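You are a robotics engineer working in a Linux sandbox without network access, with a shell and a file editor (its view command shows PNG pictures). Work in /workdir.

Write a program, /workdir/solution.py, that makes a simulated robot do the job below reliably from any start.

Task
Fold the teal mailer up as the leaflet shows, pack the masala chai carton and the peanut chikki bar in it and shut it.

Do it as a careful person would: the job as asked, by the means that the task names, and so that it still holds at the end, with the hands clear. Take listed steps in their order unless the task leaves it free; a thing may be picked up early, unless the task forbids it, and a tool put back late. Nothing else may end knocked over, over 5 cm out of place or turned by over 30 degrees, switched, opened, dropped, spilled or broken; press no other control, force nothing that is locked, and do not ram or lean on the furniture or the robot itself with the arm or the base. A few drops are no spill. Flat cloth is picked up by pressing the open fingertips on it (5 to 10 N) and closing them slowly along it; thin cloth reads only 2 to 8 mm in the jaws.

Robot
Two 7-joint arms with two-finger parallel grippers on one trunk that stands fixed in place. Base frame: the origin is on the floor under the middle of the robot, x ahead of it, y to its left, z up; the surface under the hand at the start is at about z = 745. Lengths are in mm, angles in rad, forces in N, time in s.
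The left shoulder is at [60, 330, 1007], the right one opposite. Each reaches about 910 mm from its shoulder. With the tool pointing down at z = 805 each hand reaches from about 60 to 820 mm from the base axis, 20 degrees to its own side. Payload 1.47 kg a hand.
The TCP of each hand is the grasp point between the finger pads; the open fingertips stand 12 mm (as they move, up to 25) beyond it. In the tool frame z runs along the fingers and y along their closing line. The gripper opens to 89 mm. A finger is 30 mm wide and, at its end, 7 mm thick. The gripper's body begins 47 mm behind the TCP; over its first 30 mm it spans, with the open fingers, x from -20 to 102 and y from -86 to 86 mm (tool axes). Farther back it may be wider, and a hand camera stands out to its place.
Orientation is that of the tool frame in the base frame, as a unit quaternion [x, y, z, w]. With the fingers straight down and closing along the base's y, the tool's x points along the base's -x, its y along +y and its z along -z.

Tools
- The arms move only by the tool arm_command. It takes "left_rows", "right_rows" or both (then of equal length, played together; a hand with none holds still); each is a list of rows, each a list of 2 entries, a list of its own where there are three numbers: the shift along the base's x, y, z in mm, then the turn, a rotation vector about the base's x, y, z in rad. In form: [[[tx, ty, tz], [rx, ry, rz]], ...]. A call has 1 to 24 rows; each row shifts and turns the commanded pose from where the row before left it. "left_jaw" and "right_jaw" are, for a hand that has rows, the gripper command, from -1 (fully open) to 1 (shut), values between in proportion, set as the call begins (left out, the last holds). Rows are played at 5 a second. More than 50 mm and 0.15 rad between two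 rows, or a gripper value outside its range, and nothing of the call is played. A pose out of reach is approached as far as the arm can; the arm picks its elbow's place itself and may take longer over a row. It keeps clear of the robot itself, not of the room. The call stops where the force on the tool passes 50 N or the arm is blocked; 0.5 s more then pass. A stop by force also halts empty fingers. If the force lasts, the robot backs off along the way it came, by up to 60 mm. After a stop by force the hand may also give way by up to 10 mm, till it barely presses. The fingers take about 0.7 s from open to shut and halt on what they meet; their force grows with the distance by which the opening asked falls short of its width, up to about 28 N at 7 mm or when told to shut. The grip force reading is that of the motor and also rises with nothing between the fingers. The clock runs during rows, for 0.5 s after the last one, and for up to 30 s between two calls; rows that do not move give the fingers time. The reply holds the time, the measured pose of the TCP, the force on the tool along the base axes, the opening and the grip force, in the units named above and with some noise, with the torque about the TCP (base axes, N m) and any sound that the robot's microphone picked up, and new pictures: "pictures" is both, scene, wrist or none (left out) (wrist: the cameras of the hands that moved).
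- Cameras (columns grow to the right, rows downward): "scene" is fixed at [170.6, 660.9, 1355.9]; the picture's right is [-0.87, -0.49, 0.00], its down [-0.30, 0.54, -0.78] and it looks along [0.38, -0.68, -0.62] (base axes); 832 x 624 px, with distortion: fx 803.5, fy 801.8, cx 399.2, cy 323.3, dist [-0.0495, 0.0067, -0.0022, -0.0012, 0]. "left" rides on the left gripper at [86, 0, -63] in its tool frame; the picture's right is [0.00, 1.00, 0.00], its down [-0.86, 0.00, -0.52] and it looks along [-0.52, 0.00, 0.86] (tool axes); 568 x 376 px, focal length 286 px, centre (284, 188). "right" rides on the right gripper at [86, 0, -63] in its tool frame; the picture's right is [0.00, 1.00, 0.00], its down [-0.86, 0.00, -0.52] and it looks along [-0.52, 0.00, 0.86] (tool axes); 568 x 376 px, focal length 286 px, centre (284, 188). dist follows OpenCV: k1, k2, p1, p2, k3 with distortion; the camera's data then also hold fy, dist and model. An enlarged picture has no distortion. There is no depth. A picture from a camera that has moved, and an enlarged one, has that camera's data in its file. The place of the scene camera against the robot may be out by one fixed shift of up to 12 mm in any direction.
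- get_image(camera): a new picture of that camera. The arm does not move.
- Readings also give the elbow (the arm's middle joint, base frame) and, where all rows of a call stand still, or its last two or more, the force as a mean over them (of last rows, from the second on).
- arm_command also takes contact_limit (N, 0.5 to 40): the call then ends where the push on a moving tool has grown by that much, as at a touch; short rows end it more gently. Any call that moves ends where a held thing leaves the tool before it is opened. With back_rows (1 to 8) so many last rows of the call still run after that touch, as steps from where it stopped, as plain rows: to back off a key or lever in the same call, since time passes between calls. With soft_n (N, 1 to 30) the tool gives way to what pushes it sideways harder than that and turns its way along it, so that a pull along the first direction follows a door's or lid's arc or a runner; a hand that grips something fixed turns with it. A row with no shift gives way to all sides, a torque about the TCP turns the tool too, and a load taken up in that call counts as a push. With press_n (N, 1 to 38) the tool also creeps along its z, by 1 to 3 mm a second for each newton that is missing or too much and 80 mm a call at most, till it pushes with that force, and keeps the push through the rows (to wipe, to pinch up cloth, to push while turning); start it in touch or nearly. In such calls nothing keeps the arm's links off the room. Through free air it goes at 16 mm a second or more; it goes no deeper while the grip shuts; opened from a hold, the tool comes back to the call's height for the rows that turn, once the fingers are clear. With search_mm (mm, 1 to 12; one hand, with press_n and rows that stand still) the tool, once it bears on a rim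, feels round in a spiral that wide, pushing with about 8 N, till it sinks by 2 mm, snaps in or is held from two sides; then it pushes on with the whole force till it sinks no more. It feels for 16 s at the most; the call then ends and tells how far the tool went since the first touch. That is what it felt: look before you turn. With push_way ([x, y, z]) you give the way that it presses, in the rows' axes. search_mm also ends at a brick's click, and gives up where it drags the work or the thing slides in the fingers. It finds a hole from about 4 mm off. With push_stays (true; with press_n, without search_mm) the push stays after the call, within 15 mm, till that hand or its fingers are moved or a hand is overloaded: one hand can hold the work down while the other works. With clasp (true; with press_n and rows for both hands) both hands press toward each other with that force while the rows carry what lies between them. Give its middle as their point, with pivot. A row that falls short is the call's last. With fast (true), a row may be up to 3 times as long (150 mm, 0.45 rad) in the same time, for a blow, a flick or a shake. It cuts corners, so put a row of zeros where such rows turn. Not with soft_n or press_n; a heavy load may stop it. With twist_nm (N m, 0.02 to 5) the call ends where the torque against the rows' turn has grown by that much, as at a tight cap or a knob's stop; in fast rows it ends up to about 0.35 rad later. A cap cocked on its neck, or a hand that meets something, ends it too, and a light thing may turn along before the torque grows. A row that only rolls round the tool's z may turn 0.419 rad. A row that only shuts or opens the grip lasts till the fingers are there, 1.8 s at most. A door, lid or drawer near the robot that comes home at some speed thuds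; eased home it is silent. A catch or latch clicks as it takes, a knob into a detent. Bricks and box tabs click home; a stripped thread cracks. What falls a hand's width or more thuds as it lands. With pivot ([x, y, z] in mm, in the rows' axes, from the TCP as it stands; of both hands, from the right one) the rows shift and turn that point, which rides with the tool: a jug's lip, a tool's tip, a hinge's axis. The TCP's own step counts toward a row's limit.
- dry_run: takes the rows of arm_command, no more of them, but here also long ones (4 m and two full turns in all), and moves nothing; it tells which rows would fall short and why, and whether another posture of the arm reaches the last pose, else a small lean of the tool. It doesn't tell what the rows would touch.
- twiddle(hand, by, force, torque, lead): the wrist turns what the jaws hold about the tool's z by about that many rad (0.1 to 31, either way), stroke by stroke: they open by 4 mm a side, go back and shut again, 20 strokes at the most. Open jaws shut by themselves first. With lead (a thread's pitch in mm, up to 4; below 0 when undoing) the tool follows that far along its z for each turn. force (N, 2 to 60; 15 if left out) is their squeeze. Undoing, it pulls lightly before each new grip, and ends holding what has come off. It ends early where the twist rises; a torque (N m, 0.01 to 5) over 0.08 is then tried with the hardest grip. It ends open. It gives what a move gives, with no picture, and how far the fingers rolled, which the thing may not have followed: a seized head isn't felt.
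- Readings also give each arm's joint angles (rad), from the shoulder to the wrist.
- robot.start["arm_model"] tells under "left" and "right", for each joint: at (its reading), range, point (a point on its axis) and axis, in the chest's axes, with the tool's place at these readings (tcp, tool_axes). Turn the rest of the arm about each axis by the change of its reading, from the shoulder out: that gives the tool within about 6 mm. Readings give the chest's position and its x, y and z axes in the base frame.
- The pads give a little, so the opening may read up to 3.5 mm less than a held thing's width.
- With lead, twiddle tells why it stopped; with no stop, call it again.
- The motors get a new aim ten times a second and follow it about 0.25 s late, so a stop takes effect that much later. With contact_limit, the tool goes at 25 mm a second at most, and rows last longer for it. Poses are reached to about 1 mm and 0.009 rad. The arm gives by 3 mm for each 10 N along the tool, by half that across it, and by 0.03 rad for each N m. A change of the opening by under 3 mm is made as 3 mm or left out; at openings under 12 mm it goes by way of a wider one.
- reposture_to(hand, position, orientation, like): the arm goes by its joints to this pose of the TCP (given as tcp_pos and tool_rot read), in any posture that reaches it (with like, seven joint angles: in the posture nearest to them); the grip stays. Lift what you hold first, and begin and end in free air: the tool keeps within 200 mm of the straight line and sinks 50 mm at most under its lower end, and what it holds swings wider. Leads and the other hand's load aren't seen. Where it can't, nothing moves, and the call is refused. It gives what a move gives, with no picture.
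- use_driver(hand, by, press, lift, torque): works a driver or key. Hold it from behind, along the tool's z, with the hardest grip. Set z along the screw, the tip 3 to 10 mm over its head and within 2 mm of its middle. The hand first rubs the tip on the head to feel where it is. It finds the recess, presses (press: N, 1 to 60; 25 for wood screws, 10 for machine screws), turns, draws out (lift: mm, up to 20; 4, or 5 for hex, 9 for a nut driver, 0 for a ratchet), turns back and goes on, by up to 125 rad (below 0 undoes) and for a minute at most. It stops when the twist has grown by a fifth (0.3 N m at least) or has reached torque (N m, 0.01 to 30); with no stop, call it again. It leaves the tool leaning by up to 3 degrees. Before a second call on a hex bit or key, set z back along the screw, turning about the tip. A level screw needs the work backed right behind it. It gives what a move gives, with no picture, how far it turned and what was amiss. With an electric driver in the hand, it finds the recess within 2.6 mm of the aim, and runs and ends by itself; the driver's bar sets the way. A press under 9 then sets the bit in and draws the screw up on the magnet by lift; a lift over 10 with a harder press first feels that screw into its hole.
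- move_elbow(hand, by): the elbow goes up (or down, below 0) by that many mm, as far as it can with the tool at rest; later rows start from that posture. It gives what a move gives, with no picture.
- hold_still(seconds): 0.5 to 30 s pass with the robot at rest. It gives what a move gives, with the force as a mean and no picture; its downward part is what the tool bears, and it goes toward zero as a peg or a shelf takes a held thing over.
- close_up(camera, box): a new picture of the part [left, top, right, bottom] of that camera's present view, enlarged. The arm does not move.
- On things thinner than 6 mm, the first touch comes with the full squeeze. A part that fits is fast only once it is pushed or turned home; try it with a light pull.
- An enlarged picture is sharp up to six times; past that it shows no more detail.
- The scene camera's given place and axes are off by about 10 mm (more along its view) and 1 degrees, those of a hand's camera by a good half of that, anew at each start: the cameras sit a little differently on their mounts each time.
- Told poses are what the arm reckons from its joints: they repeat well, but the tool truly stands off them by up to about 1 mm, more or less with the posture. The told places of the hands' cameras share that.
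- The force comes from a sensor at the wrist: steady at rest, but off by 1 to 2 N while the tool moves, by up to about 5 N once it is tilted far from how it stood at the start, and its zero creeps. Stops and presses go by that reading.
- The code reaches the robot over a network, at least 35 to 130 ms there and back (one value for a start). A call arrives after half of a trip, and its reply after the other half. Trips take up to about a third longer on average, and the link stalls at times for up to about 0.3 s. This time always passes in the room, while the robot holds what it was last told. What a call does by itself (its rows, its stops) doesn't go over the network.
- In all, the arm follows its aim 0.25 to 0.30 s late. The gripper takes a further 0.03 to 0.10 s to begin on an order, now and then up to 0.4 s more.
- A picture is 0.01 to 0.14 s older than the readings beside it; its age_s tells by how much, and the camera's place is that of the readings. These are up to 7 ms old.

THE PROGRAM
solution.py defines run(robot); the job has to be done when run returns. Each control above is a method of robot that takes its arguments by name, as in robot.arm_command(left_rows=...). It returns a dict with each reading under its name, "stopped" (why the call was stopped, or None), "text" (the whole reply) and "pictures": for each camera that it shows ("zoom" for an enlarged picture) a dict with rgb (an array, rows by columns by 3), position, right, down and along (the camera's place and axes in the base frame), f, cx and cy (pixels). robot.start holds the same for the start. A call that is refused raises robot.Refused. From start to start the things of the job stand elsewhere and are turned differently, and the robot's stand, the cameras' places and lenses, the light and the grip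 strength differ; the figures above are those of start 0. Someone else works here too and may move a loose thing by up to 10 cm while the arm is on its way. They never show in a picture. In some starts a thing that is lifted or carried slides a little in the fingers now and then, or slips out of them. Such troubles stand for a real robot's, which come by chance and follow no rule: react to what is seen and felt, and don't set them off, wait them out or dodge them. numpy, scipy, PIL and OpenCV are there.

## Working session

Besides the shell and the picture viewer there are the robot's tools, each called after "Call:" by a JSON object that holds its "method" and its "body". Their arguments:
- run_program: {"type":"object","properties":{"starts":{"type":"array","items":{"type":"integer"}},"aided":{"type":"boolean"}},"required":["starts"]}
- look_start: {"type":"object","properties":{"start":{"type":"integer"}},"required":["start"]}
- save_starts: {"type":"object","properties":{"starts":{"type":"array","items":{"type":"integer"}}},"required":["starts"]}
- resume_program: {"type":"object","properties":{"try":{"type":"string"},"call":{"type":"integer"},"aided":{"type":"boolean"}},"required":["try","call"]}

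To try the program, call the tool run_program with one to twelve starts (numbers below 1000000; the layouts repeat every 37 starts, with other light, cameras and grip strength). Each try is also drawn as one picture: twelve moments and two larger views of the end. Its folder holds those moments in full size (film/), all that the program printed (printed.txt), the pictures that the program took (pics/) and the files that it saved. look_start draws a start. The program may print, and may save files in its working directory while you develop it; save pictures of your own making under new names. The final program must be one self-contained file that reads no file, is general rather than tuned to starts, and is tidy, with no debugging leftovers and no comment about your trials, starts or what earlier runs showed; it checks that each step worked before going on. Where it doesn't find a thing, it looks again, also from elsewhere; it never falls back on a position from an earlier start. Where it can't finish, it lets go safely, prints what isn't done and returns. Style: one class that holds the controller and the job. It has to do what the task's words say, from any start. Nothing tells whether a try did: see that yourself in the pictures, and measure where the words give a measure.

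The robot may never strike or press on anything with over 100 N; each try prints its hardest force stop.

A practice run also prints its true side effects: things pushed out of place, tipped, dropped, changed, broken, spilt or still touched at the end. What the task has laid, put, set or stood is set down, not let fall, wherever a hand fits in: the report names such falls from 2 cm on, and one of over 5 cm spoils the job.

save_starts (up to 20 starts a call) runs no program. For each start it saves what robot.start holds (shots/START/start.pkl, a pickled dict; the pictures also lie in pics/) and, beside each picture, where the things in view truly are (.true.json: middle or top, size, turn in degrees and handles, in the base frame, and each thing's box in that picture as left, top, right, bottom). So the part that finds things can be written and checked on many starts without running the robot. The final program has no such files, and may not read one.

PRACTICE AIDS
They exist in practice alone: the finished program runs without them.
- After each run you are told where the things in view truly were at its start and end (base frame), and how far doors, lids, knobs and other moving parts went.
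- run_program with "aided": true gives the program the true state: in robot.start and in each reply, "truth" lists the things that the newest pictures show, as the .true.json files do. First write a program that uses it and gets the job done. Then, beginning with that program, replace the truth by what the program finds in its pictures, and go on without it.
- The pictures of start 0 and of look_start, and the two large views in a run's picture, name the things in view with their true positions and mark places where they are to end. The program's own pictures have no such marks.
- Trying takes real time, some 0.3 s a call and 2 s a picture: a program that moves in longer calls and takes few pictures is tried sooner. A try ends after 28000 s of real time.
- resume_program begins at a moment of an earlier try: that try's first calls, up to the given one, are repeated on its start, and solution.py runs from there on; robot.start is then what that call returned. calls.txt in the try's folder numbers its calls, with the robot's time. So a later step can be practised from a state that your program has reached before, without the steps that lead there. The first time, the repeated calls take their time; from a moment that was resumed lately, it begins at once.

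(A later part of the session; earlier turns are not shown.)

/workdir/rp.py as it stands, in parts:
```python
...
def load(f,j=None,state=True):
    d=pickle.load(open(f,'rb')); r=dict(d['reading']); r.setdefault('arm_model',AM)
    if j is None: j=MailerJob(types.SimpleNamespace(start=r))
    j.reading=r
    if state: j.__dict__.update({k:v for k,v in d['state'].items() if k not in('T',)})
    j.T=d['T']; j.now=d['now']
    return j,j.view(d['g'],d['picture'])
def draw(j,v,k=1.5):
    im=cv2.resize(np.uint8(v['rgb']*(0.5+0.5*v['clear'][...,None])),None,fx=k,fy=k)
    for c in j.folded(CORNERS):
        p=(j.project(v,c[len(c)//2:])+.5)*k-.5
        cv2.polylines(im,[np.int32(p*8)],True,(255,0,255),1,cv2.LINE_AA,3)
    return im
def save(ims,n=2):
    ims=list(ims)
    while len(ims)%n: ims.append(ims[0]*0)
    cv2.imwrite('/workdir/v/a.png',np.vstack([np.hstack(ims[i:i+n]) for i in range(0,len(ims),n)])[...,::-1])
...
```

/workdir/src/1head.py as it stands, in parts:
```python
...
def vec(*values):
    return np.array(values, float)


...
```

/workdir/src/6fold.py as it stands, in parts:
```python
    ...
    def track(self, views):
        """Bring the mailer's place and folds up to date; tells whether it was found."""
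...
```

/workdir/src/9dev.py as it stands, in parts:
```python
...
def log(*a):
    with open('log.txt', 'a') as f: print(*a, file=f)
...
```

Call:
{"method": "run_program", "body": {"starts": [11,19,3,5,21], "aided": true}}

```text
start 11: the program ran to its end; ended at 481 s after 273 calls; force stops 1, the hardest at 50 N; side effects: gift tea is still touched; picture: runs/060_start11/film.png
truly, at the start (base frame, mm): teal mailer middle [475.0, -18.0, 746.0], turned -109.0 degrees; masala chai carton middle [479.0, 277.0, 755.0], turned -63.0 degrees; teal mailer inside top [479.0, -19.0, 748.0], turned -109.0 degrees; peanut chikki bar middle [570.0, -272.0, 753.0], turned -136.0 degrees; teal mailer right lid wing middle [606.0, -174.0, 746.0], turned to 0.0 degrees (shut 90.0, open 0.0); teal mailer right back ear middle [519.0, -154.0, 746.0], turned to 0.0 degrees (shut 90.0, open 0.0); teal mailer right inner wall middle [412.0, -201.0, 746.0], turned to 0.0 degrees (shut 90.0, open 0.0); teal mailer right wall top middle [423.0, -169.0, 746.0], turned to 0.0 degrees (shut 90.0, open 0.0); teal mailer right outer wall middle [434.0, -136.0, 746.0], turned to -0.0 degrees (shut 90.0, open 0.0); teal mailer lid middle [640.0, -74.0, 746.0], turned to -0.0 degrees (shut 90.0, open 0.0); brass sev die middle [458.0, -519.0, 767.0], turned -13.0 degrees; teal mailer back wall middle [558.0, -46.0, 746.0], turned to -0.0 degrees (shut 90.0, open 0.0); teal mailer left front ear middle [430.0, 119.0, 746.0], turned to -0.0 degrees (shut 90.0, open 0.0); teal mailer tuck flap middle [718.0, -101.0, 746.0], turned to -0.0 degrees (shut 90.0, open 0.0); die rest middle [414.0, -509.0, 755.0], turned -103.0 degrees; steel gathiya die middle [369.0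, -498.0, 767.0], turned -13.0 degrees
truly, at the end (base frame, mm): teal mailer middle [476.0, -8.0, 746.0], turned -102.0 degrees; masala chai carton middle [480.0, 17.0, 758.0], turned -102.0 degrees; teal mailer inside top [480.0, -9.0, 748.0], turned -102.0 degrees; peanut chikki bar middle [467.0, -39.0, 756.0], turned 78.0 degrees; teal mailer right inner wall middle [457.0, -93.0, 778.0], turned to 86.4 degrees (shut 90.0, open 0.0); teal mailer right outer wall middle [456.0, -100.0, 778.0], turned to 89.6 degrees (shut 90.0, open 0.0); teal mailer right wall top middle [456.0, -96.0, 809.0], turned to 92.9 degrees (shut 90.0, open 0.0); teal mailer front wall middle [421.0, 4.0, 778.0], turned to 89.9 degrees (shut 90.0, open 0.0); teal mailer back wall middle [531.0, -20.0, 778.0], turned to 89.4 degrees (shut 90.0, open 0.0); teal mailer lid middle [532.0, -21.0, 864.0], turned to 0.5 degrees (shut 90.0, open 0.0); teal mailer left inner wall middle [495.0, 76.0, 778.0], turned to 86.5 degrees (shut 90.0, open 0.0); teal mailer right lid wing middle [509.0, -123.0, 865.0], turned to 1.0 degrees (shut 90.0, open 0.0); teal mailer left wall top middle [495.0, 80.0, 809.0], turned to 92.9 degrees (shut 90.0, open 0.0); teal mailer left front ear middle [465.0, 87.0, 777.0], turned to 89.5 degrees (shut 90.0, open 0.0); teal mailer left outer wall middle [496.0, 83.0, 778.0], turned to 89.6 degrees (shut 90.0, open 0.0); teal mailer left lid wing middle [554.0, 82.0, 865.0], turned to 1.4 degrees (shut 90.0, open 0.0)
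truly, parts that move: teal mailer right lid wing turns from 90 (shut) to 0 (open) degrees: 0 at the start, 0 to 3.8 on the way, 1 at the end; teal mailer right back ear turns from 90 (shut) to 0 (open) degrees: 0 at the start, -21.9 to 164 on the way, 89.5 at the end; teal mailer right inner wall turns from 90 (shut) to 0 (open) degrees: 0 at the start, 0 to 108.9 on the way, 86.4 at the end; teal mailer right wall top turns from 90 (shut) to 0 (open) degrees: 0 at the start, 0 to 99.5 on the way, 92.9 at the end; teal mailer right outer wall turns from 90 (shut) to 0 (open) degrees: -0 at the start, -0 to 90.5 on the way, 89.6 at the end; teal mailer lid turns from 90 (shut) to 0 (open) degrees: -0 at the start, -0 to 6.5 on the way, 0.5 at the end; teal mailer back wall turns from 90 (shut) to 0 (open) degrees: -0 at the start, -0 to 145.7 on the way, 89.4 at the end; teal mailer left front ear turns from 90 (shut) to 0 (open) degrees: -0 at the start, -26.2 to 163.9 on the way, 89.5 at the end
Trouble in packing the peanut chikki bar: the arm was stopped (stopped in row 15 (right hand): the force on the tool passed its limit at 50 N (the readings are from after the stop); the commanded pose is now the measured one).
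Trouble in packing the peanut chikki bar: the fingers did not get round the peanut chikki bar.
Trouble in packing the peanut chikki bar: the fingers did not get round the peanut chikki bar.
Trouble in packing the peanut chikki bar: the fingers did not get round the peanut chikki bar.
stopped at step 12

start 19: the program ran to its end; ended at 563 s after 312 calls; force stops 0; side effects: none; picture: runs/060_start19/film.png
truly, at the start (base frame, mm): teal mailer middle [600.0, -124.0, 746.0], turned -113.0 degrees; masala chai carton middle [594.0, 158.0, 755.0], turned -50.0 degrees; teal mailer inside top [604.0, -125.0, 748.0], turned -113.0 degrees; peanut chikki bar middle [705.0, -414.0, 753.0], turned -124.0 degrees; press cap middle [462.0, -657.0, 793.0], turned -8.0 degrees; teal mailer left front ear middle [565.0, 16.0, 746.0], turned to -0.0 degrees (shut 90.0, open 0.0); press piston middle [473.0, -754.0, 760.0], turned -8.0 degrees; teal mailer front wall middle [519.0, -89.0, 746.0], turned to 0.0 degrees (shut 90.0, open 0.0); teal mailer left outer wall middle [649.0, -9.0, 746.0], turned to -0.0 degrees (shut 90.0, open 0.0); teal mailer left wall top middle [663.0, 24.0, 746.0], turned to 0.0 degrees (shut 90.0, open 0.0); steel gathiya die middle [542.0, -582.0, 767.0], turned -8.0 degrees; teal mailer left inner wall middle [676.0, 55.0, 746.0], turned to 0.0 degrees (shut 90.0, open 0.0); gram flour dough middle [477.0, -866.0, 781.0], turned -8.0 degrees; dough saucer middle [477.0, -866.0, 749.0], turned -8.0 degrees; teal mailer right front ear middle [475.0, -195.0, 746.0], turned to -0.0 degrees (shut 90.0, open 0.0); die rest middle [588.0, -589.0, 755.0], turned -98.0 degrees
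truly, at the end (base frame, mm): teal mailer middle [503.0, -80.0, 746.0], turned -152.0 degrees; masala chai carton middle [525.0, -64.0, 758.0], turned -149.0 degrees; teal mailer inside top [505.0, -83.0, 748.0], turned -152.0 degrees; peanut chikki bar middle [468.0, -94.0, 756.0], turned -151.0 degrees; teal mailer tuck flap middle [519.0, -108.0, 936.0], turned to 52.9 degrees (shut 90.0, open 0.0); teal mailer left lid wing middle [589.0, -70.0, 864.0], turned to 96.3 degrees (shut 90.0, open 0.0); teal mailer lid middle [530.0, -128.0, 864.0], turned to 0.3 degrees (shut 90.0, open 0.0); teal mailer left wall top middle [583.0, -37.0, 809.0], turned to 93.0 degrees (shut 90.0, open 0.0); teal mailer right lid wing middle [447.0, -146.0, 864.0], turned to 92.9 degrees (shut 90.0, open 0.0); teal mailer left outer wall middle [586.0, -35.0, 778.0], turned to 89.6 degrees (shut 90.0, open 0.0); teal mailer front wall middle [477.0, -30.0, 778.0], turned to 89.9 degrees (shut 90.0, open 0.0); teal mailer back wall middle [530.0, -129.0, 778.0], turned to 90.5 degrees (shut 90.0, open 0.0); teal mailer right wall top middle [424.0, -123.0, 809.0], turned to 93.5 degrees (shut 90.0, open 0.0); teal mailer right front ear middle [409.0, -95.0, 777.0], turned to 89.5 degrees (shut 90.0, open 0.0); teal mailer right inner wall middle [427.0, -121.0, 778.0], turned to 85.8 degrees (shut 90.0, open 0.0); teal mailer right outer wall middle [421.0, -124.0, 778.0], turned to 89.6 degrees (shut 90.0, open 0.0)
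truly, parts that move: teal mailer left front ear turns from 90 (shut) to 0 (open) degrees: -0 at the start, -26.5 to 163.7 on the way, 89.5 at the end; teal mailer front wall turns from 90 (shut) to 0 (open) degrees: 0 at the start, 0 to 146 on the way, 89.9 at the end; teal mailer left outer wall turns from 90 (shut) to 0 (open) degrees: -0 at the start, -0.2 to 90.5 on the way, 89.6 at the end; teal mailer left wall top turns from 90 (shut) to 0 (open) degrees: 0 at the start, 0 to 93.8 on the way, 93 at the end; teal mailer left inner wall turns from 90 (shut) to 0 (open) degrees: 0 at the start, 0 to 109.4 on the way, 86.3 at the end; teal mailer right front ear turns from 90 (shut) to 0 (open) degrees: -0 at the start, -26.5 to 162 on the way, 89.5 at the end; teal mailer right outer wall turns from 90 (shut) to 0 (open) degrees: -0 at the start, -0 to 90.4 on the way, 89.6 at the end; teal mailer right wall top turns from 90 (shut) to 0 (open) degrees: 0 at the start, 0 to 99.4 on the way, 93.5 at the end
Trouble in folding the left lid wing: the wing is not folded.
Trouble in lowering the lid: the mailer cannot be made out.
Trouble in lowering the lid: the mailer cannot be made out.
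Trouble in lowering the lid: the mailer cannot be made out.
stopped at step 16

start 3: the program ran to its end; ended at 486 s after 244 calls; force stops 3, the hardest at 53 N; side effects: gift box front is still touched; gift box left inner is still touched; gift box left roll is still touched; picture: runs/060_start3/film.png
truly, at the start (base frame, mm): teal mailer middle [430.0, 121.0, 746.0], turned -80.0 degrees; masala chai carton middle [429.0, 418.0, 755.0], turned -45.0 degrees; teal mailer inside top [434.0, 122.0, 748.0], turned -80.0 degrees; peanut chikki bar middle [511.0, -142.0, 753.0], turned 32.0 degrees; teal mailer right inner wall middle [463.0, -70.0, 746.0], turned to 0.0 degrees (shut 90.0, open 0.0); teal mailer right wall top middle [457.0, -36.0, 746.0], turned to 0.0 degrees (shut 90.0, open 0.0); teal mailer left inner wall middle [397.0, 313.0, 746.0], turned to 0.0 degrees (shut 90.0, open 0.0); teal mailer right outer wall middle [451.0, -2.0, 746.0], turned to -0.0 degrees (shut 90.0, open 0.0); teal mailer left wall top middle [403.0, 279.0, 746.0], turned to 0.0 degrees (shut 90.0, open 0.0); teal mailer left outer wall middle [409.0, 245.0, 746.0], turned to -0.0 degrees (shut 90.0, open 0.0); teal mailer left back ear middle [496.0, 249.0, 746.0], turned to 0.0 degrees (shut 90.0, open 0.0); teal mailer right front ear middle [364.0, -7.0, 746.0], turned to -0.0 degrees (shut 90.0, open 0.0); teal mailer right back ear middle [535.0, 23.0, 746.0], turned to 0.0 degrees (shut 90.0, open 0.0); teal mailer left front ear middle [325.0, 220.0, 746.0], turned to -0.0 degrees (shut 90.0, open 0.0); teal mailer left lid wing middle [584.0, 255.0, 746.0], turned to 0.0 degrees (shut 90.0, open 0.0); teal mailer back wall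 middle [517.0, 136.0, 746.0], turned to -0.0 degrees (shut 90.0, open 0.0)
truly, at the end (base frame, mm): teal mailer middle [452.0, 136.0, 747.0], turned -75.0 degrees; masala chai carton middle [429.0, 418.0, 755.0], turned -45.0 degrees; teal mailer inside top [456.0, 137.0, 748.0], turned -75.0 degrees; peanut chikki bar middle [511.0, -142.0, 753.0], turned 32.0 degrees; teal mailer left inner wall middle [427.0, 229.0, 808.0], turned to 56.8 degrees (shut 90.0, open 0.0); teal mailer left front ear middle [398.0, 216.0, 777.0], turned to 87.2 degrees (shut 90.0, open 0.0); teal mailer left outer wall middle [423.0, 244.0, 772.0], turned to 55.2 degrees (shut 90.0, open 0.0); teal mailer right front ear middle [445.0, 40.0, 777.0], turned to 87.0 degrees (shut 90.0, open 0.0); teal mailer left wall top middle [419.0, 260.0, 801.0], turned to 60.8 degrees (shut 90.0, open 0.0); teal mailer front wall middle [398.0, 122.0, 778.0], turned to 89.9 degrees (shut 90.0, open 0.0); teal mailer right back ear middle [508.0, 59.0, 779.0], turned to 91.0 degrees (shut 90.0, open 0.0); teal mailer right outer wall middle [485.0, 16.0, 747.0], turned to 0.6 degrees (shut 90.0, open 0.0); teal mailer left lid wing middle [487.0, 255.0, 865.0], turned to -0.4 degrees (shut 90.0, open 0.0); teal mailer back wall middle [509.0, 152.0, 778.0], turned to 86.5 degrees (shut 90.0, open 0.0); teal mailer lid middle [514.0, 153.0, 864.0], turned to 0.0 degrees (shut 90.0, open 0.0); teal mailer right wall top middle [494.0, -18.0, 748.0], turned to 1.2 degrees (shut 90.0, open 0.0)
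truly, parts that move: teal mailer right inner wall turns from 90 (shut) to 0 (open) degrees: 0 at the start, 0 to 1.7 on the way, 1.7 at the end; teal mailer right wall top turns from 90 (shut) to 0 (open) degrees: 0 at the start, 0 to 1.9 on the way, 1.2 at the end; teal mailer left inner wall turns from 90 (shut) to 0 (open) degrees: 0 at the start, 0 to 110.9 on the way, 56.8 at the end; teal mailer right outer wall turns from 90 (shut) to 0 (open) degrees: -0 at the start, -0 to 5.1 on the way, 0.6 at the end; teal mailer left wall top turns from 90 (shut) to 0 (open) degrees: 0 at the start, -0.2 to 73.7 on the way, 60.8 at the end; teal mailer left outer wall turns from 90 (shut) to 0 (open) degrees: -0 at the start, -0.3 to 90.5 on the way, 55.2 at the end; teal mailer left back ear turns from 90 (shut) to 0 (open) degrees: 0 at the start, -14.7 to 161.9 on the way, 92.3 at the end; teal mailer right front ear turns from 90 (shut) to 0 (open) degrees: -0 at the start, -24.7 to 161.9 on the way, 87 at the end
Trouble in rolling the left side wall: the tabs did not click in.
Trouble in rolling the left side wall: the arm was stopped (stopped in row 5 (left hand): the force on the tool passed its limit at 53 N (the readings are from after the stop); the commanded pose is now the measured one).
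Trouble in rolling the left side wall: the arm was stopped (stopped in row 4 (left hand): the force on the tool passed its limit at 53 N (the readings are from after the stop); the commanded pose is now the measured one).
Trouble in rolling the left side wall: the arm was stopped (stopped in row 4 (left hand): the force on the tool passed its limit at 53 N (the readings are from after the stop); the commanded pose is now the measured one).
stopped at step 9

start 5: the program ran to its end; ended at 544 s after 303 calls; force stops 0; side effects: gift box right dust is still touched; gift box right roll is still touched; gift box flap is still touched; picture: runs/060_start5/film.png
truly, at the start (base frame, mm): teal mailer middle [576.0, 81.0, 746.0], turned -2.0 degrees; masala chai carton middle [397.0, 399.0, 755.0], turned 147.0 degrees; teal mailer inside top [576.0, 85.0, 748.0], turned -2.0 degrees; peanut chikki bar middle [741.0, -54.0, 753.0], turned -80.0 degrees; teal mailer left lid wing middle [476.0, 259.0, 746.0], turned to 0.0 degrees (shut 90.0, open 0.0); teal mailer left front ear middle [459.0, -2.0, 746.0], turned to -0.0 degrees (shut 90.0, open 0.0); teal mailer tuck flap middle [584.0, 338.0, 746.0], turned to -0.0 degrees (shut 90.0, open 0.0); teal mailer front wall middle [573.0, -6.0, 746.0], turned to 0.0 degrees (shut 90.0, open 0.0); teal mailer lid middle [581.0, 256.0, 746.0], turned to -0.0 degrees (shut 90.0, open 0.0); teal mailer left back ear middle [464.0, 171.0, 746.0], turned to 0.0 degrees (shut 90.0, open 0.0); teal mailer left outer wall middle [451.0, 85.0, 746.0], turned to -0.0 degrees (shut 90.0, open 0.0); teal mailer left wall top middle [416.0, 86.0, 746.0], turned to -0.0 degrees (shut 90.0, open 0.0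); teal mailer left inner wall middle [382.0, 87.0, 746.0], turned to 0.0 degrees (shut 90.0, open 0.0); teal mailer back wall middle [579.0, 170.0, 746.0], turned to -0.0 degrees (shut 90.0, open 0.0); steel gathiya die middle [594.0, -342.0, 767.0], turned 11.0 degrees; teal mailer right front ear middle [688.0, -9.0, 746.0], turned to -0.0 degrees (shut 90.0, open 0.0)
truly, at the end (base frame, mm): teal mailer middle [527.0, 119.0, 746.0], turned -75.0 degrees; masala chai carton middle [510.0, 130.0, 758.0], turned 105.0 degrees; teal mailer inside top [531.0, 120.0, 748.0], turned -75.0 degrees; peanut chikki bar middle [468.0, -17.0, 753.0], turned 103.0 degrees; teal mailer right wall top middle [551.0, 32.0, 809.0], turned to 93.0 degrees (shut 90.0, open 0.0); teal mailer right lid wing middle [563.0, 49.0, 854.0], turned to 101.0 degrees (shut 90.0, open 0.0); teal mailer right front ear middle [521.0, 24.0, 777.0], turned to 89.5 degrees (shut 90.0, open 0.0); teal mailer right inner wall middle [550.0, 35.0, 778.0], turned to 87.2 degrees (shut 90.0, open 0.0); teal mailer right outer wall middle [552.0, 29.0, 778.0], turned to 89.8 degrees (shut 90.0, open 0.0); teal mailer front wall middle [473.0, 104.0, 778.0], turned to 89.5 degrees (shut 90.0, open 0.0); teal mailer lid middle [563.0, 129.0, 861.0], turned to 19.4 degrees (shut 90.0, open 0.0); teal mailer tuck flap middle [519.0, 117.0, 915.0], turned to 64.8 degrees (shut 90.0, open 0.0); teal mailer back wall middle [582.0, 134.0, 778.0], turned to 90.3 degrees (shut 90.0, open 0.0); teal mailer left lid wing middle [535.0, 230.0, 861.0], turned to 1.1 degrees (shut 90.0, open 0.0); teal mailer left wall top middle [503.0, 206.0, 809.0], turned to 93.7 degrees (shut 90.0, open 0.0); teal mailer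 left inner wall middle [504.0, 202.0, 778.0], turned to 85.6 degrees (shut 90.0, open 0.0)
truly, parts that move: teal mailer left lid wing turns from 90 (shut) to 0 (open) degrees: 0 at the start, 0 to 3.7 on the way, 1.1 at the end; teal mailer left front ear turns from 90 (shut) to 0 (open) degrees: -0 at the start, -26.2 to 163.7 on the way, 89.5 at the end; teal mailer tuck flap turns from 90 (shut) to 0 (open) degrees: -0 at the start, -0 to 117.5 on the way, 64.8 at the end; teal mailer front wall turns from 90 (shut) to 0 (open) degrees: 0 at the start, 0 to 145.9 on the way, 89.5 at the end; teal mailer lid turns from 90 (shut) to 0 (open) degrees: -0 at the start, -7.2 to 23.1 on the way, 19.4 at the end; teal mailer left back ear turns from 90 (shut) to 0 (open) degrees: 0 at the start, -22.2 to 164 on the way, 89.5 at the end; teal mailer left outer wall turns from 90 (shut) to 0 (open) degrees: -0 at the start, -0 to 90.5 on the way, 89.6 at the end; teal mailer left wall top turns from 90 (shut) to 0 (open) degrees: -0 at the start, -0 to 99.4 on the way, 93.7 at the end
Trouble in folding the left lid wing: the holding finger missed its place.
Trouble in folding the left lid wing: the holding finger missed its place.
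Trouble in folding the left lid wing: the mailer has moved.
Trouble in folding the left lid wing: the mailer has moved.
stopped at step 15

start 21: the program ran to its end; ended at 464 s after 251 calls; force stops 0; side effects: gift tea was dropped, not set down; masala chai carton was let fall 5 cm into its place; picture: runs/060_start21/film.png
truly, at the start (base frame, mm): teal mailer middle [548.0, 174.0, 746.0], turned -65.0 degrees; masala chai carton middle [781.0, 437.0, 755.0], turned -151.0 degrees; teal mailer inside top [552.0, 176.0, 748.0], turned -65.0 degrees; peanut chikki bar middle [543.0, -177.0, 753.0], turned 159.0 degrees; teal mailer left inner wall middle [467.0, 351.0, 746.0], turned to 0.0 degrees (shut 90.0, open 0.0); teal mailer left wall top middle [482.0, 319.0, 746.0], turned to 0.0 degrees (shut 90.0, open 0.0); teal mailer left outer wall middle [496.0, 288.0, 746.0], turned to -0.0 degrees (shut 90.0, open 0.0); teal mailer left front ear middle [422.0, 243.0, 746.0], turned to -0.0 degrees (shut 90.0, open 0.0); teal mailer left back ear middle [579.0, 315.0, 746.0], turned to 0.0 degrees (shut 90.0, open 0.0); teal mailer right front ear middle [517.0, 33.0, 746.0], turned to -0.0 degrees (shut 90.0, open 0.0); teal mailer left lid wing middle [663.0, 342.0, 746.0], turned to 0.0 degrees (shut 90.0, open 0.0); teal mailer front wall middle [468.0, 138.0, 746.0], turned to 0.0 degrees (shut 90.0, open 0.0); teal mailer back wall middle [628.0, 211.0, 746.0], turned to -0.0 degrees (shut 90.0, open 0.0); teal mailer right wall top middle [615.0, 29.0, 746.0], turned to 0.0 degrees (shut 90.0, open 0.0); teal mailer right inner wall middle [629.0, -3.0, 746.0], turned to 0.0 degrees (shut 90.0, open 0.0); teal mailer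 right outer wall middle [600.0, 60.0, 746.0], turned to -0.0 degrees (shut 90.0, open 0.0)
truly, at the end (base frame, mm): teal mailer middle [536.0, 19.0, 746.0], turned -71.0 degrees; masala chai carton middle [514.0, 137.0, 770.0], turned -74.0 degrees; teal mailer inside top [539.0, 21.0, 748.0], turned -71.0 degrees; peanut chikki bar middle [543.0, -177.0, 753.0], turned 159.0 degrees; teal mailer tuck flap middle [590.0, 38.0, 947.0], turned to -0.0 degrees (shut 90.0, open 0.0); teal mailer lid middle [590.0, 38.0, 864.0], turned to 0.4 degrees (shut 90.0, open 0.0); teal mailer right lid wing middle [624.0, -61.0, 865.0], turned to 1.3 degrees (shut 90.0, open 0.0); teal mailer right wall top middle [566.0, -66.0, 809.0], turned to 92.9 degrees (shut 90.0, open 0.0); teal mailer front wall middle [482.0, 1.0, 778.0], turned to 90.0 degrees (shut 90.0, open 0.0); teal mailer left wall top middle [506.0, 104.0, 809.0], turned to 92.8 degrees (shut 90.0, open 0.0); teal mailer left lid wing middle [555.0, 137.0, 865.0], turned to 0.8 degrees (shut 90.0, open 0.0); teal mailer right inner wall middle [564.0, -62.0, 778.0], turned to 86.4 degrees (shut 90.0, open 0.0); teal mailer right outer wall middle [567.0, -69.0, 778.0], turned to 89.6 degrees (shut 90.0, open 0.0); teal mailer left inner wall middle [507.0, 101.0, 778.0], turned to 86.5 degrees (shut 90.0, open 0.0); teal mailer left outer wall middle [505.0, 108.0, 778.0], turned to 89.6 degrees (shut 90.0, open 0.0); teal mailer back wall middle [589.0, 38.0, 778.0], turned to 89.4 degrees (shut 90.0, open 0.0)
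truly, parts that move: teal mailer left inner wall turns from 90 (shut) to 0 (open) degrees: 0 at the start, 0 to 108.9 on the way, 86.5 at the end; teal mailer left wall top turns from 90 (shut) to 0 (open) degrees: 0 at the start, 0 to 99.4 on the way, 92.8 at the end; teal mailer left outer wall turns from 90 (shut) to 0 (open) degrees: -0 at the start, -0 to 90.4 on the way, 89.6 at the end; teal mailer left front ear turns from 90 (shut) to 0 (open) degrees: -0 at the start, -27 to 162.7 on the way, 89.5 at the end; teal mailer left back ear turns from 90 (shut) to 0 (open) degrees: 0 at the start, -19.9 to 164.4 on the way, 89.5 at the end; teal mailer right front ear turns from 90 (shut) to 0 (open) degrees: -0 at the start, -27 to 163 on the way, 89.5 at the end; teal mailer left lid wing turns from 90 (shut) to 0 (open) degrees: 0 at the start, 0 to 3.5 on the way, 0.8 at the end; teal mailer front wall turns from 90 (shut) to 0 (open) degrees: 0 at the start, 0 to 146.2 on the way, 90 at the end
Trouble in finding the things: the masala chai carton cannot be made out.
Trouble in packing the masala chai carton: the masala chai carton is not seen in the box.
Trouble in packing the masala chai carton: the mailer cannot be made out.
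Trouble in packing the masala chai carton: the mailer cannot be made out.
stopped at step 11
```

```bash
cd /workdir; cat > lg.sh <<'E'
#!/bin/bash
# lg.sh run [n lines]: troubles, failed looks, messages and the last lines
for d in runs/$1*; do echo == $d; sed -E 's/ (ok|FAIL) ([0-9.]+) \[[^]]*\]/ \1 \2/; s/; the commanded pose is now the measured one//; s/ [lr][fb]e=9[0-9]\/(89|90)//g; s/ +/ /g; s/^STEP ([0-9]+) .* call/S\1/' $d/log.txt | awk -v n=${2:-2} '{a[NR]=$0} END{for(i=1;i<=NR;i++){ if(a[i]~/^S[0-9]/){split(a[i],w," ");s=w[1]}; if(i>NR-n || (a[i]~/TROUBLE|FAIL|!/ && a[i]!~/click, click/ && !(a[i]~/held thing/ && (s=="S9"||s=="S10")))) print s, a[i]}}' | cut -c1-200; done
E
./lg.sh 060
```

```text
== runs/060_start11
S12  ! 222 ['stopped in row 15 (right hand): the force on the tool passed its limit at 50 N (the readings are from after the stop)']
S12 TROUBLE 222 the arm was stopped (stopped in row 15 (right hand): the force on the tool passed its limit at 50 N (the readings are from after the stop))
S12 TROUBLE 246 the fingers did not get round the peanut chikki bar
S12 TROUBLE 259 the fingers did not get round the peanut chikki bar
S12  sight 270 [466.1 -39.7 78. ] [[0.16, 466.08, -39.68, 78.02]] ([467.0, -39.0, 756.0], 78.0, 0)
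S12 TROUBLE 272 the fingers did not get round the peanut chikki bar
== runs/060_start19
S14 TROUBLE 249 the wing is not folded
S16  look 287 r FAIL 0.24 [ 531.7 -101.7 241.3] err [ -5.3 -35.6 -33.3 0. ] F=94/90 B=89/91 lid=32/1 flap=64/53 lO=84/90
S16  look 289 r FAIL 0.24 [474.3 -55.6 281.2] err [ 29.5 23.4 -73.2 0. ] F=94/90 B=89/91 lid=32/1 flap=64/53 lO=84/90
S16  look 291 r FAIL 0.40 [455. -63.7 299.1] err [ 37.6 34. -91.1 0. ] F=94/90 B=89/91 lid=32/1 flap=64/53 lO=84/90
S16 TROUBLE 291 the mailer cannot be made out
S16  look 297 r FAIL 0.21 [ 530.3 -101. 240.4] err [ -4.7 -34.1 -32.4 0. ] F=94/90 B=89/90 lid=32/0 flap=64/53 lO=84/90
S16  look 299 r FAIL 0.42 [454.5 -64.2 297.6] err [ 36.5 35.6 -89.6 0. ] F=94/90 B=89/90 lid=32/0 flap=64/53 lO=84/90
S16  look 301 r FAIL 0.38 [454.2 -63.9 298.2] err [ 37.2 35.4 -90.2 0. ] F=94/90 B=89/90 lid=32/0 flap=64/53 lO=84/90
S16 TROUBLE 301 the mailer cannot be made out
S16  look 307 r FAIL 0.23 [529.9 -98.8 239.5] err [ -2.6 -32.8 -31.5 0. ] F=94/90 B=89/90 lid=32/0 flap=64/53 lO=84/90
S16  look 309 r FAIL 0.21 [473.9 -55.2 281.5] err [ 30.1 23.6 -73.5 0. ] F=94/90 B=89/90 lid=32/0 flap=64/53 lO=84/90
S16  look 311 r FAIL 0.38 [455. -63.5 298.4] err [ 37.4 34.4 -90.4 0. ] F=94/90 B=89/90 lid=32/0 flap=64/53 lO=84/90
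S16 TROUBLE 311 the mailer cannot be made out
== runs/060_start21
S0 TROUBLE 18 the masala chai carton cannot be made out
S11 TROUBLE 228 the masala chai carton is not seen in the box
S11  look 235 l FAIL 0.19 [520.5 67. 289.4] err [50.5 -1.3 -0.4 0. ] F=89/90 B=91/nan
S11  look 237 l FAIL 0.05 [569.5 20.2 323.5] err [-26.2 -20.8 -34.5 0. ] F=89/90 B=91/nan
S11  look 239 l FAIL 0.49 [536.3 19.6 289.2] err [ 0.4 -0.4 -0.2 0. ] F=89/90 B=91/nan
S11 TROUBLE 239 the mailer cannot be made out
S11  look 246 l FAIL 0.24 [508.8 98.8 289.3] err [84.3 -0.7 -0.3 0. ] F=89/90 B=91/nan
S11  look 248 l FAIL 0.08 [572.5 51.8 341.2] err [-24. -42.8 -52.2 0. ] F=89/90 B=91/nan
S11  look 250 l FAIL 0.52 [536.2 19. 289.1] err [-0. -0.2 -0.1 0. ] F=89/90 B=91/nan
S11 TROUBLE 250 the mailer cannot be made out
== runs/060_start3
S4  ! 61 ['right hand out of reach, approached as far as the arm can: row 9 (row 9: joint 7 at its end (1 is at the shoulder); short by 8.0 mm and 0.0 rad)']
S4  ! 62 ['right hand out of reach, approached as far as the arm can: row 4 (row 4: the arm is stretched; short by 24.0 mm and 0.0 rad)']
S9 TROUBLE 150 the tabs did not click in
S9  ! 180 ['stopped in row 5 (left hand): the force on the tool passed its limit at 53 N (the readings are from after the stop)']
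S9 TROUBLE 180 the arm was stopped (stopped in row 5 (left hand): the force on the tool passed its limit at 53 N (the readings are from after the stop))
S9  ! 210 ['stopped in row 4 (left hand): the force on the tool passed its limit at 53 N (the readings are from after the stop)']
S9 TROUBLE 210 the arm was stopped (stopped in row 4 (left hand): the force on the tool passed its limit at 53 N (the readings are from after the stop))
S9  ! 243 ['stopped in row 4 (left hand): the force on the tool passed its limit at 53 N (the readings are from after the stop)']
S9 TROUBLE 243 the arm was stopped (stopped in row 4 (left hand): the force on the tool passed its limit at 53 N (the readings are from after the stop))
== runs/060_start5
S13  look 239 l FAIL 0.34 [455.4 -7.7 -88.7] err [-118.7 0.2 -1.3 0. ] F=89/90 B=91/90 flap=0/0
S15 TROUBLE 268 the holding finger missed its place
S15 TROUBLE 278 the holding finger missed its place
S15 TROUBLE 290 the mailer has moved
S15  look 302 l ok 0.72 [528.1 119.6 -74.5] err [ 0.3 -1.2 -0.5 0. ] F=93/90 B=96/90 lid=0/19 rO=84/90 rw=94/101 lw=15/1
S15 TROUBLE 302 the mailer has moved
```

```bash
cd /workdir && cat > mv.sh <<'E'
#!/bin/bash
# mv.sh dir from to
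awk -v a=$2 -v b=$3 '$1>=a && $1<=b' runs/$1/moves.txt | sed -E 's/\[ +/[/g; s/ +/ /g; s/([0-9])\.[0-9]? ?\]/\1]/g; s/([0-9])\.[0-9]? /\1 /g'
E
chmod +x mv.sh; echo 11; ./mv.sh 060_start11 218 226; grep -A12 'STEP 11' runs/060_start11/log.txt | cut -c1-120; echo 21; ./mv.sh 060_start21 216 227; echo 5;  ./mv.sh 060_start5 226 234
```

```text
11
219 399 pack 1117 r[241 -4 80] F[0 -0 -0] w42 l[136 -66 235] F[0 0 0] w0.0
220 403 pack 1117 r[34 -2 79] F[0 -0 -0] w42 l[136 -66 235] F[0 0 0] w0.0
222 406 pack 1120 r[33 -1 14] F[-0 -0 0] w42 l[136 -66 235] F[0 0 0] w0.0
224 408 let_go 1167 r[33 -0 16] F[0 -0 0] w54 l[136 -66 235] F[0 0 0] w0.0
225 409 let_go 1169 r[34 -1 127] F[0 0 0] w54 l[136 -66 235] F[0 0 0] w0.0
226 410 let_go 1169 r[33 -0 126] F[-0 0 0] w54 l[136 -71 254] F[0 0 0] w0.0
STEP 11 packing the masala chai carton call 183 t 343.9
 look 189 l ok 0.88 [0.3 0.4 0.2] [476.   -4.4 257.6] err [ 0.6  0.1 -0.6  0. ] F=88/nan B=90/nan rfe=99/90
 sight 193 [477.9 278.  117.2] [[0.28, 477.94, 277.99, 117.16]] ([479.0, 277.0, 755.0], 117.0, 0)
 look 198 r ok 0.88 [0.3 0.4 0.2] [476.9  -5.8 257.4] err [-0.6 -1.  -0.4  0. ] F=88/nan B=91/nan rfe=99/90 lbe=96/90
 sight 200 None [] ([481.0, 19.0, 829.0], 78.0, 0)
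 sight 204 [482.3  18.7  77. ] [[0.26, 482.3, 18.71, 77.05]] ([481.0, 19.0, 758.0], 77.0, 0)
STEP 12 packing the peanut chikki bar call 205 t 374.9
 look 209 r ok 0.94 [0.3 0.4 0.2] [476.4  -5.6 257.4] err [-0.7  0.5 -0.4  0. ] F=88/nan B=91/nan rfe=99/90
 sight 213 [ 570.3 -272.6   43.7] [[0.27, 570.34, -272.62, 43.68]] ([570.0, -272.0, 753.0], 44.0, 0)
 look 218 l ok 0.88 [0.3 0.4 0.2] [476.2  -4.8 257.6] err [ 0.1  0.8 -0.6  0. ] F=88/nan B=90/nan rfe=99/90
 sight 221 None [] ([466.0, -37.0, 828.0], 77.0, 0)
   ! 222 ['stopped in row 15 (right hand): the force on the tool passed its limit at 50 N (the readings are from after t
TROUBLE 222 the arm was stopped (stopped in row 15 (right hand): the force on the tool passed its limit at 50 N (the rea
21
216 411 pick 1093 r[137 -66 235] F[0 -0 0] w0 l[308 301 32] F[0 0 0] w73.9
217 412 pick 1095 r[137 -66 235] F[0 -0 0] w0 l[308 302 13] F[-0 -0 0] w73.9
218 414 pick 1097 r[137 -66 235] F[0 -0 0] w0 l[308 303 9] F[-0 -0 0] w51.2
219 415 park 708 r[137 -67 234] F[0 -0 0] w0 l[308 303 9] F[-0 -0 0] w51.2
221 421 pack 1117 r[138 -65 234] F[-0 -0 0] w0 l[240 -2 80] F[0 -0 -0] w51.2
222 423 pack 1117 r[137 -65 234] F[0 -0 0] w0 l[21 -1 80] F[-0 -0 3] w51.2
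224 425 pack 1120 r[137 -65 234] F[0 -0 0] w0 l[21 -2 76] F[0 -0 -0] w49.6
225 426 pack 1121 r[137 -65 234] F[0 -0 0] w0 l[22 -2 78] F[0 -0 -0] w57.9
226 427 pack 1122 r[137 -65 234] F[0 -0 0] w0 l[24 -2 124] F[-0 -0 -0] w57.9
5
227 427 pack 1117 r[220 -3 80] F[-0 -0 -0] w42 l[136 -68 234] F[0 0 -0] w0.0
228 431 pack 1117 r[35 -1 78] F[0 0 0] w42 l[136 -68 234] F[0 0 -0] w0.0
230 432 pack 1120 r[35 -1 63] F[-0 -0 -0] w42 l[136 -68 234] F[0 0 -0] w0.0
231 434 pack 1121 r[35 -1 65] F[-0 0 0] w50 l[136 -68 234] F[0 0 -0] w0.0
232 435 pack 1122 r[35 -3 125] F[-0 -0 0] w50 l[136 -68 234] F[0 0 0] w0.0
234 436 pack 1124 r[120 -41 150] F[-0 -0 0] w50 l[136 -68 234] F[0 0 0] w0.0
```

```bash
cd /workdir && echo 3; grep -A4 'STEP 9' runs/060_start3/log.txt | cut -c1-150; ./mv.sh 060_start3 126 148; echo 3ok; grep -A4 'STEP 9' runs/059_start3/log.txt | cut -c1-150; ./mv.sh 059_start3 127 146 | sed -E 's/r\[.* l\[/l[/'
```

```text
3
STEP 9 rolling the left side wall call 115 t 232.6
 look 120 r ok 0.84 [0.3 0.4 0.1] [446.7 130.6 284.8] err [-1.6 -0.3  0.2  0. ] F=79/80 B=79/nan rfe=96/89 lO=-0/0
 look 126 l ok 0.89 [0.4 0.4 0.2] [446.4 131.4 285.2] err [ 0.6  0.5 -0.2  0. ] F=90/90 B=83/81 rfe=96/89 lO=0/0
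   ! 135 ['stopped in row 4 (left hand): the held thing left the tool; the commanded pose is now the measured one']
 look 150 l ok 0.83 [0.5 0.6 0.3] [447.  133.2 285.2] err [ 1.2 -0.3 -0.2  0. ] F=91/90 B=82/80 rfe=96/89 lbe=95/88 lO=52/nan lI=86/64
127 260 raise_side 929 r[44 -56 24] F[-0 0 0] w2 l[235 -2 139] F[-0 0 0] w0.0
128 261 raise_side 930 r[50 -55 49] F[-0 0 0] w2 l[239 -3 27] F[-0 -0 -0] w0.0
129 264 raise_side 931 r[44 -56 25] F[0 0 1] w2 l[199 -3 41] F[-0 -0 -0] w0.0
130 267 raise_side 933 r[44 -56 24] F[1 0 0] w2 l[128 -3 106] F[-0 0 -0] w0.0
131 268 raise_side 936 r[44 -55 24] F[0 0 0] w2 l[144 -3 98] F[-0 -0 -0] w46.1
132 272 raise_side 937 r[44 -56 24] F[-0 0 0] w2 l[74 -3 63] F[-0 -1 2] w46.4
133 273 raise_side 939 r[43 -56 24] F[-0 0 -1] w3 l[73 -3 38] F[0 -0 2] w46.4
134 274 lock_side 946 r[44 -56 24] F[0 0 -0] w2 l[76 -3 28] F[-0 0 1] w36.4
135 276 lock_side 946 r[43 -55 24] F[-1 0 -0] w3 l[79 -3 15] F[0 -0 1] w32.4
136 276 lock_side 946 r[43 -55 24] F[-0 0 -0] w2 l[79 -3 15] F[-0 -1 0] w32.8
137 278 lock_side 946 r[43 -55 24] F[0 0 0] w2 l[79 -2 8] F[-0 -0 0] w32.8
138 279 lock_side 946 r[44 -56 24] F[2 -0 -0] w2 l[85 -3 7] F[-2 0 0] w18.0
139 282 lock_side 946 r[43 -56 24] F[1 -0 -0] w2 l[90 -3 7] F[-1 0 0] w9.2
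140 283 lock_side 949 r[43 -55 24] F[-1 0 0] w3 l[90 -3 7] F[1 0 -0] w16.4
141 285 lock_side 950 r[43 -56 24] F[-1 0 0] w2 l[89 21 23] F[0 -0 0] w16.4
142 287 lock_side 951 r[43 -56 24] F[-0 0 -0] w2 l[88 21 19] F[-0 -1 6] w16.4
143 288 lock_side 952 r[44 -56 24] F[1 -0 -0] w2 l[90 21 19] F[-2 -0 1] w9.2
144 290 lock_side 953 r[44 -56 24] F[2 0 -1] w2 l[87 21 18] F[-5 -3 16] w16.4
145 293 lock_side 954 r[44 -56 24] F[2 0 -1] w2 l[86 20 16] F[-10 -7 35] w16.4
146 293 lock_side 955 r[43 -56 24] F[1 -1 0] w3 l[88 19 19] F[-1 1 3] w16.4
147 295 lock_side 956 r[44 -56 24] F[0 0 0] w2 l[102 -14 102] F[0 -0 0] w25.6
148 296 park 708 r[43 -56 24] F[-0 0 0] w3 l[137 -67 234] F[-0 -0 -0] w0.0
3ok
STEP 9 rolling the left side wall call 114 t 236.8
 look 119 r ok 0.85 [0.3 0.4 0.1] [448.  131.8 284.3] err [-2.4 -0.5 -0.3  0. ] F=81/81 B=79/nan lO=-0/-0
 look 126 l ok 0.91 [0.5 0.5 0.3] [446.9 132.5 285. ] err [-0.4  0.2  0.   0. ] F=90/90 B=84/83 lO=1/0
   ! 134 ['stopped in row 4 (left hand): the held thing left the tool; the commanded pose is now the measured one']
   ! 136 ['stopped in row 4 (left hand): the held thing left the tool; the commanded pose is now the measured one']
127 268 raise_side 925 l[234 -3 139] F[0 -0 -0] w0.0
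128 270 raise_side 926 l[237 -3 27] F[-0 -0 -0] w0.0
129 272 raise_side 927 l[199 -3 42] F[-0 -0 -0] w0.0
130 274 raise_side 929 l[126 -3 107] F[-1 -0 0] w0.0
131 275 raise_side 932 l[144 -3 99] F[-0 -0 -0] w46.1
132 278 raise_side 933 l[74 -3 63] F[-0 -0 2] w46.4
133 279 raise_side 935 l[72 -3 38] F[0 0 1] w46.4
134 281 lock_side 942 l[76 -2 29] F[-1 0 1] w36.4
135 282 lock_side 942 l[76 -2 29] F[-1 -0 3] w36.4
136 283 lock_side 942 l[78 -3 16] F[0 0 1] w32.4
137 284 lock_side 942 l[78 -3 16] F[-0 0 0] w32.4
138 285 lock_side 942 l[79 -3 8] F[0 0 1] w32.4
139 287 lock_side 942 l[85 -2 7] F[0 -0 0] w20.0
140 289 lock_side 942 l[90 -3 8] F[-0 -0 2] w9.2
141 291 lock_side 945 l[90 -2 7] F[-0 0 -0] w16.4
142 292 lock_side 946 l[90 22 24] F[-0 -0 0] w16.4
143 294 lock_side 947 l[88 21 18] F[-0 -1 6] w16.4
144 296 lock_side 948 l[90 21 18] F[-0 0 2] w9.5
145 297 lock_side 949 l[88 21 17] F[-3 -2 12] w16.4
146 300 lock_side 950 l[87 20 14] F[-8 -8 35] w16.4
```

```bash
cd /workdir && export OMP_NUM_THREADS=1; grep -A17 'STEP 13' runs/060_start19/log.txt | sed -E 's/ (ok|FAIL) ([0-9.]+) \[[^]]*\]/ \1 \2/; s/ [lr][fb]e=9[0-9]\/(89|90)//g; s/ +/ /g'| cut -c1-150; ./mv.sh 060_start19 233 242;  ./mv.sh 060_start19 281 286; awk '$1>=233&&$1<=238' runs/060_start19/q.txt | awk -F']' '{print $3 "]" $4 "]"}'; echo 5; grep -A9 'STEP 13' runs/060_start5/log.txt | sed -E 's/ (ok|FAIL) ([0-9.]+) \[[^]]*\]/ \1 \2/; s/ [lr][fb]e=9[0-9]\/(89|90)//g; s/ +/ /g'| cut -c1-150 | tail -6; ./mv.sh 060_start5 264 268; cat > t9.py <<'E'
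from rp import *
ims=[]
for d,n in [('060_start21',235),('060_start21',237),('060_start21',239),('060_start19',249)]:
    j,v=load(f'runs/{d}/v{n}.pkl'); m=j.T['teal mailer']; j.place=vec(*m['centre'][:2],m['yaw']); print(j.track([v]),j.agreement,j.doubt)
    im=draw(j,v,1); e=(v['teal']>0).astype(np.uint8); im[(e-cv2.erode(e,None))>0]=(255,255,0); ims.append(im)
save(ims)
E
python3 t9.py
```

```text
STEP 13 folding the tuck flap call 225 t 407.8
 look 230 r ok 0.93 [ 538.4 -114.8 261.3] err [ 0.5 -1.4 0.7 0. ] F=93/nan B=91/nan flap=-0/-0
 look 234 l ok 0.86 [ 539.5 -114.8 262. ] err [ 0.4 -1.4 -0. 0. ] F=93/90 B=91/90 flap=0/-0
 look 243 l ok 0.88 [ 543.5 -115.1 261.5] err [ 0. -0.5 -0.5 0. ] F=93/90 B=92/90 flap=65/66
STEP 14 folding the left lid wing call 243 t 447.7
 look 249 l ok 0.97 [ 544.9 -115.6 260.8] err [-0.4 -0.9 0.2 0. ] F=94/90 B=89/89 lw=18/94
TROUBLE 249 the wing is not folded
 look 254 l ok 0.98 [ 542.8 -116.4 259.7] err [-0.2 -0.8 0.3 0. ] F=93/90 B=89/89 lw=93/94
 look 257 r ok 0.83 [ 543.2 -116. 259.3] err [ 0.2 -1.2 0.7 0. ] F=93/nan B=89/nan lO=84/90 lw=93/94
 look 261 l ok 0.95 [ 543.7 -116.4 259.8] err [-0.3 -0.8 0.2 0. ] F=93/90 B=89/89 lw=93/93
 look 267 l ok 0.98 [ 547.9 -118.5 258.1] err [-1.3 -1.2 -0.1 0. ] F=93/90 B=89/89 lw=96/96
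STEP 15 folding the right lid wing call 267 t 494.5
 look 271 l ok 0.96 [ 547.9 -117.6 258. ] err [-0.4 -1. -0. 0. ] F=93/nan B=89/nan rw=0/0 lO=84/90
 look 275 r ok 0.93 [ 548.7 -117.6 257.5] err [ 0.5 -0.6 0.5 0. ] F=93/90 B=90/90 rw=3/0 lO=84/90
 look 281 r ok 0.98 [ 551.7 -118.5 258.1] err [ 0.7 -0.6 -0.1 0. ] F=94/90 B=89/89 rw=94/93 lO=84/90
STEP 16 lowering the lid call 281 t 520.6
 look 287 r FAIL 0.24 [ 531.7 -101.7 241.3] err [ -5.3 -35.6 -33.3 0. ] F=94/90 B=89/91 lid=32/1 flap=64/53 lO=84/90
 look 289 r FAIL 0.24 [474.3 -55.6 281.2] err [ 29.5 23.4 -73.2 0. ] F=94/90 B=89/91 lid=32/1 flap=64/53 lO=84/90
233 426 park 708 r[73 -23 68] F[0 -6 20] w0 l[174 10 234] F[-0 0 -0] w0.0
235 429 fold_flap 970 r[73 -25 68] F[-0 -6 19] w0 l[45 56 198] F[-0 0 1] w70.0
236 431 fold_flap 971 r[73 -25 68] F[0 -6 19] w0 l[45 56 198] F[0 0 0] w2.8
237 436 fold_flap 974 r[72 -22 68] F[-0 -2 20] w0 l[45 52 165] F[-1 -2 2] w3.2
238 439 fold_flap 974 r[72 -22 68] F[-0 -2 20] w0 l[45 52 165] F[-2 -2 3] w3.2
239 442 fold_flap 975 r[72 -22 68] F[0 -2 20] w0 l[46 33 181] F[-3 -0 3] w3.2
240 443 fold_flap 976 r[72 -22 68] F[-0 -2 20] w0 l[45 33 182] F[0 -0 0] w36.0
241 445 fold_flap 977 r[72 -22 68] F[-0 -2 20] w0 l[135 13 249] F[-0 0 0] w36.0
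242 447 park 708 r[72 -22 68] F[0 -2 20] w0 l[175 10 234] F[-0 0 0] w0.0
282 523 lower_lid 1004 r[28 88 160] F[-0 0 0] w0 l[74 -22 68] F[-0 -1 19] w0.0
283 528 lower_lid 1006 r[28 -19 118] F[2 3 10] w0 l[77 -27 39] F[-2 -1 -1] w0.0
284 530 lower_lid 1006 r[28 -19 118] F[2 3 10] w0 l[77 -27 39] F[-2 -1 -1] w0.0
285 531 lower_lid 1007 r[60 10 206] F[0 -0 -0] w0 l[76 -26 40] F[-0 0 -0] w0.0
286 532 park 708 r[174 10 235] F[-0 0 0] w0 l[76 -27 40] F[-0 0 -0] w0.0
 [ 0.4  0.3 -0.   1.6  0.2  1.2  1.8] [ 190.  273. 1269.]
 [0.2 0.6 0.2 1.5 1.  1.  1.3] [ 255.  272. 1224.]
 [0.2 0.6 0.2 1.5 1.  1.  1.3] [ 254.  274. 1226.]
 [ 0.2  0.7  0.2  2.   2.3  1.4 -1.7] [ 278.  284. 1204.]
 [ 0.2  0.7  0.2  2.   2.3  1.4 -1.7] [ 278.  284. 1204.]
5
 look 256 r ok 0.85 [459.1 110.9 -90.3] err [ 0.9 -2.1 0.3 0. ] F=93/90 B=91/90 flap=65/67
STEP 14 folding the right lid wing call 256 t 482.8
 look 262 r ok 0.92 [461. 112.1 -89.1] err [ 1.1 -2. 0.1 0. ] F=93/90 B=89/89 rw=94/93
STEP 15 folding the left lid wing call 262 t 499.2
 look 266 r ok 0.93 [459.8 112.4 -88.7] err [ 0.4 -1.8 -0.3 0. ] F=93/nan B=89/nan rO=83/90 lw=0/1
TROUBLE 268 the holding finger missed its place
264 502 park 708 r[177 5 235] F[-0 0 0] w0 l[174 10 235] F[0 0 0] w0.0
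265 502 park 708 r[175 10 235] F[-0 -0 0] w0 l[174 10 235] F[0 -0 0] w0.0
267 505 hold 752 r[75 -22 76] F[-0 -1 4] w0 l[174 12 235] F[0 0 -0] w0.0
268 507 hold 754 r[71 -20 58] F[0 -4 15] w0 l[174 12 235] F[0 0 -0] w0.0
True 0.7672413793103449 [0.4 0.4 0.3]
False 0.508298755186722 [0.4 0.8 0.3]
True 0.9433962264150944 [0.3 0.5 0.2]
True 0.9731182795698925 [0.6 0.4 0.3]
```

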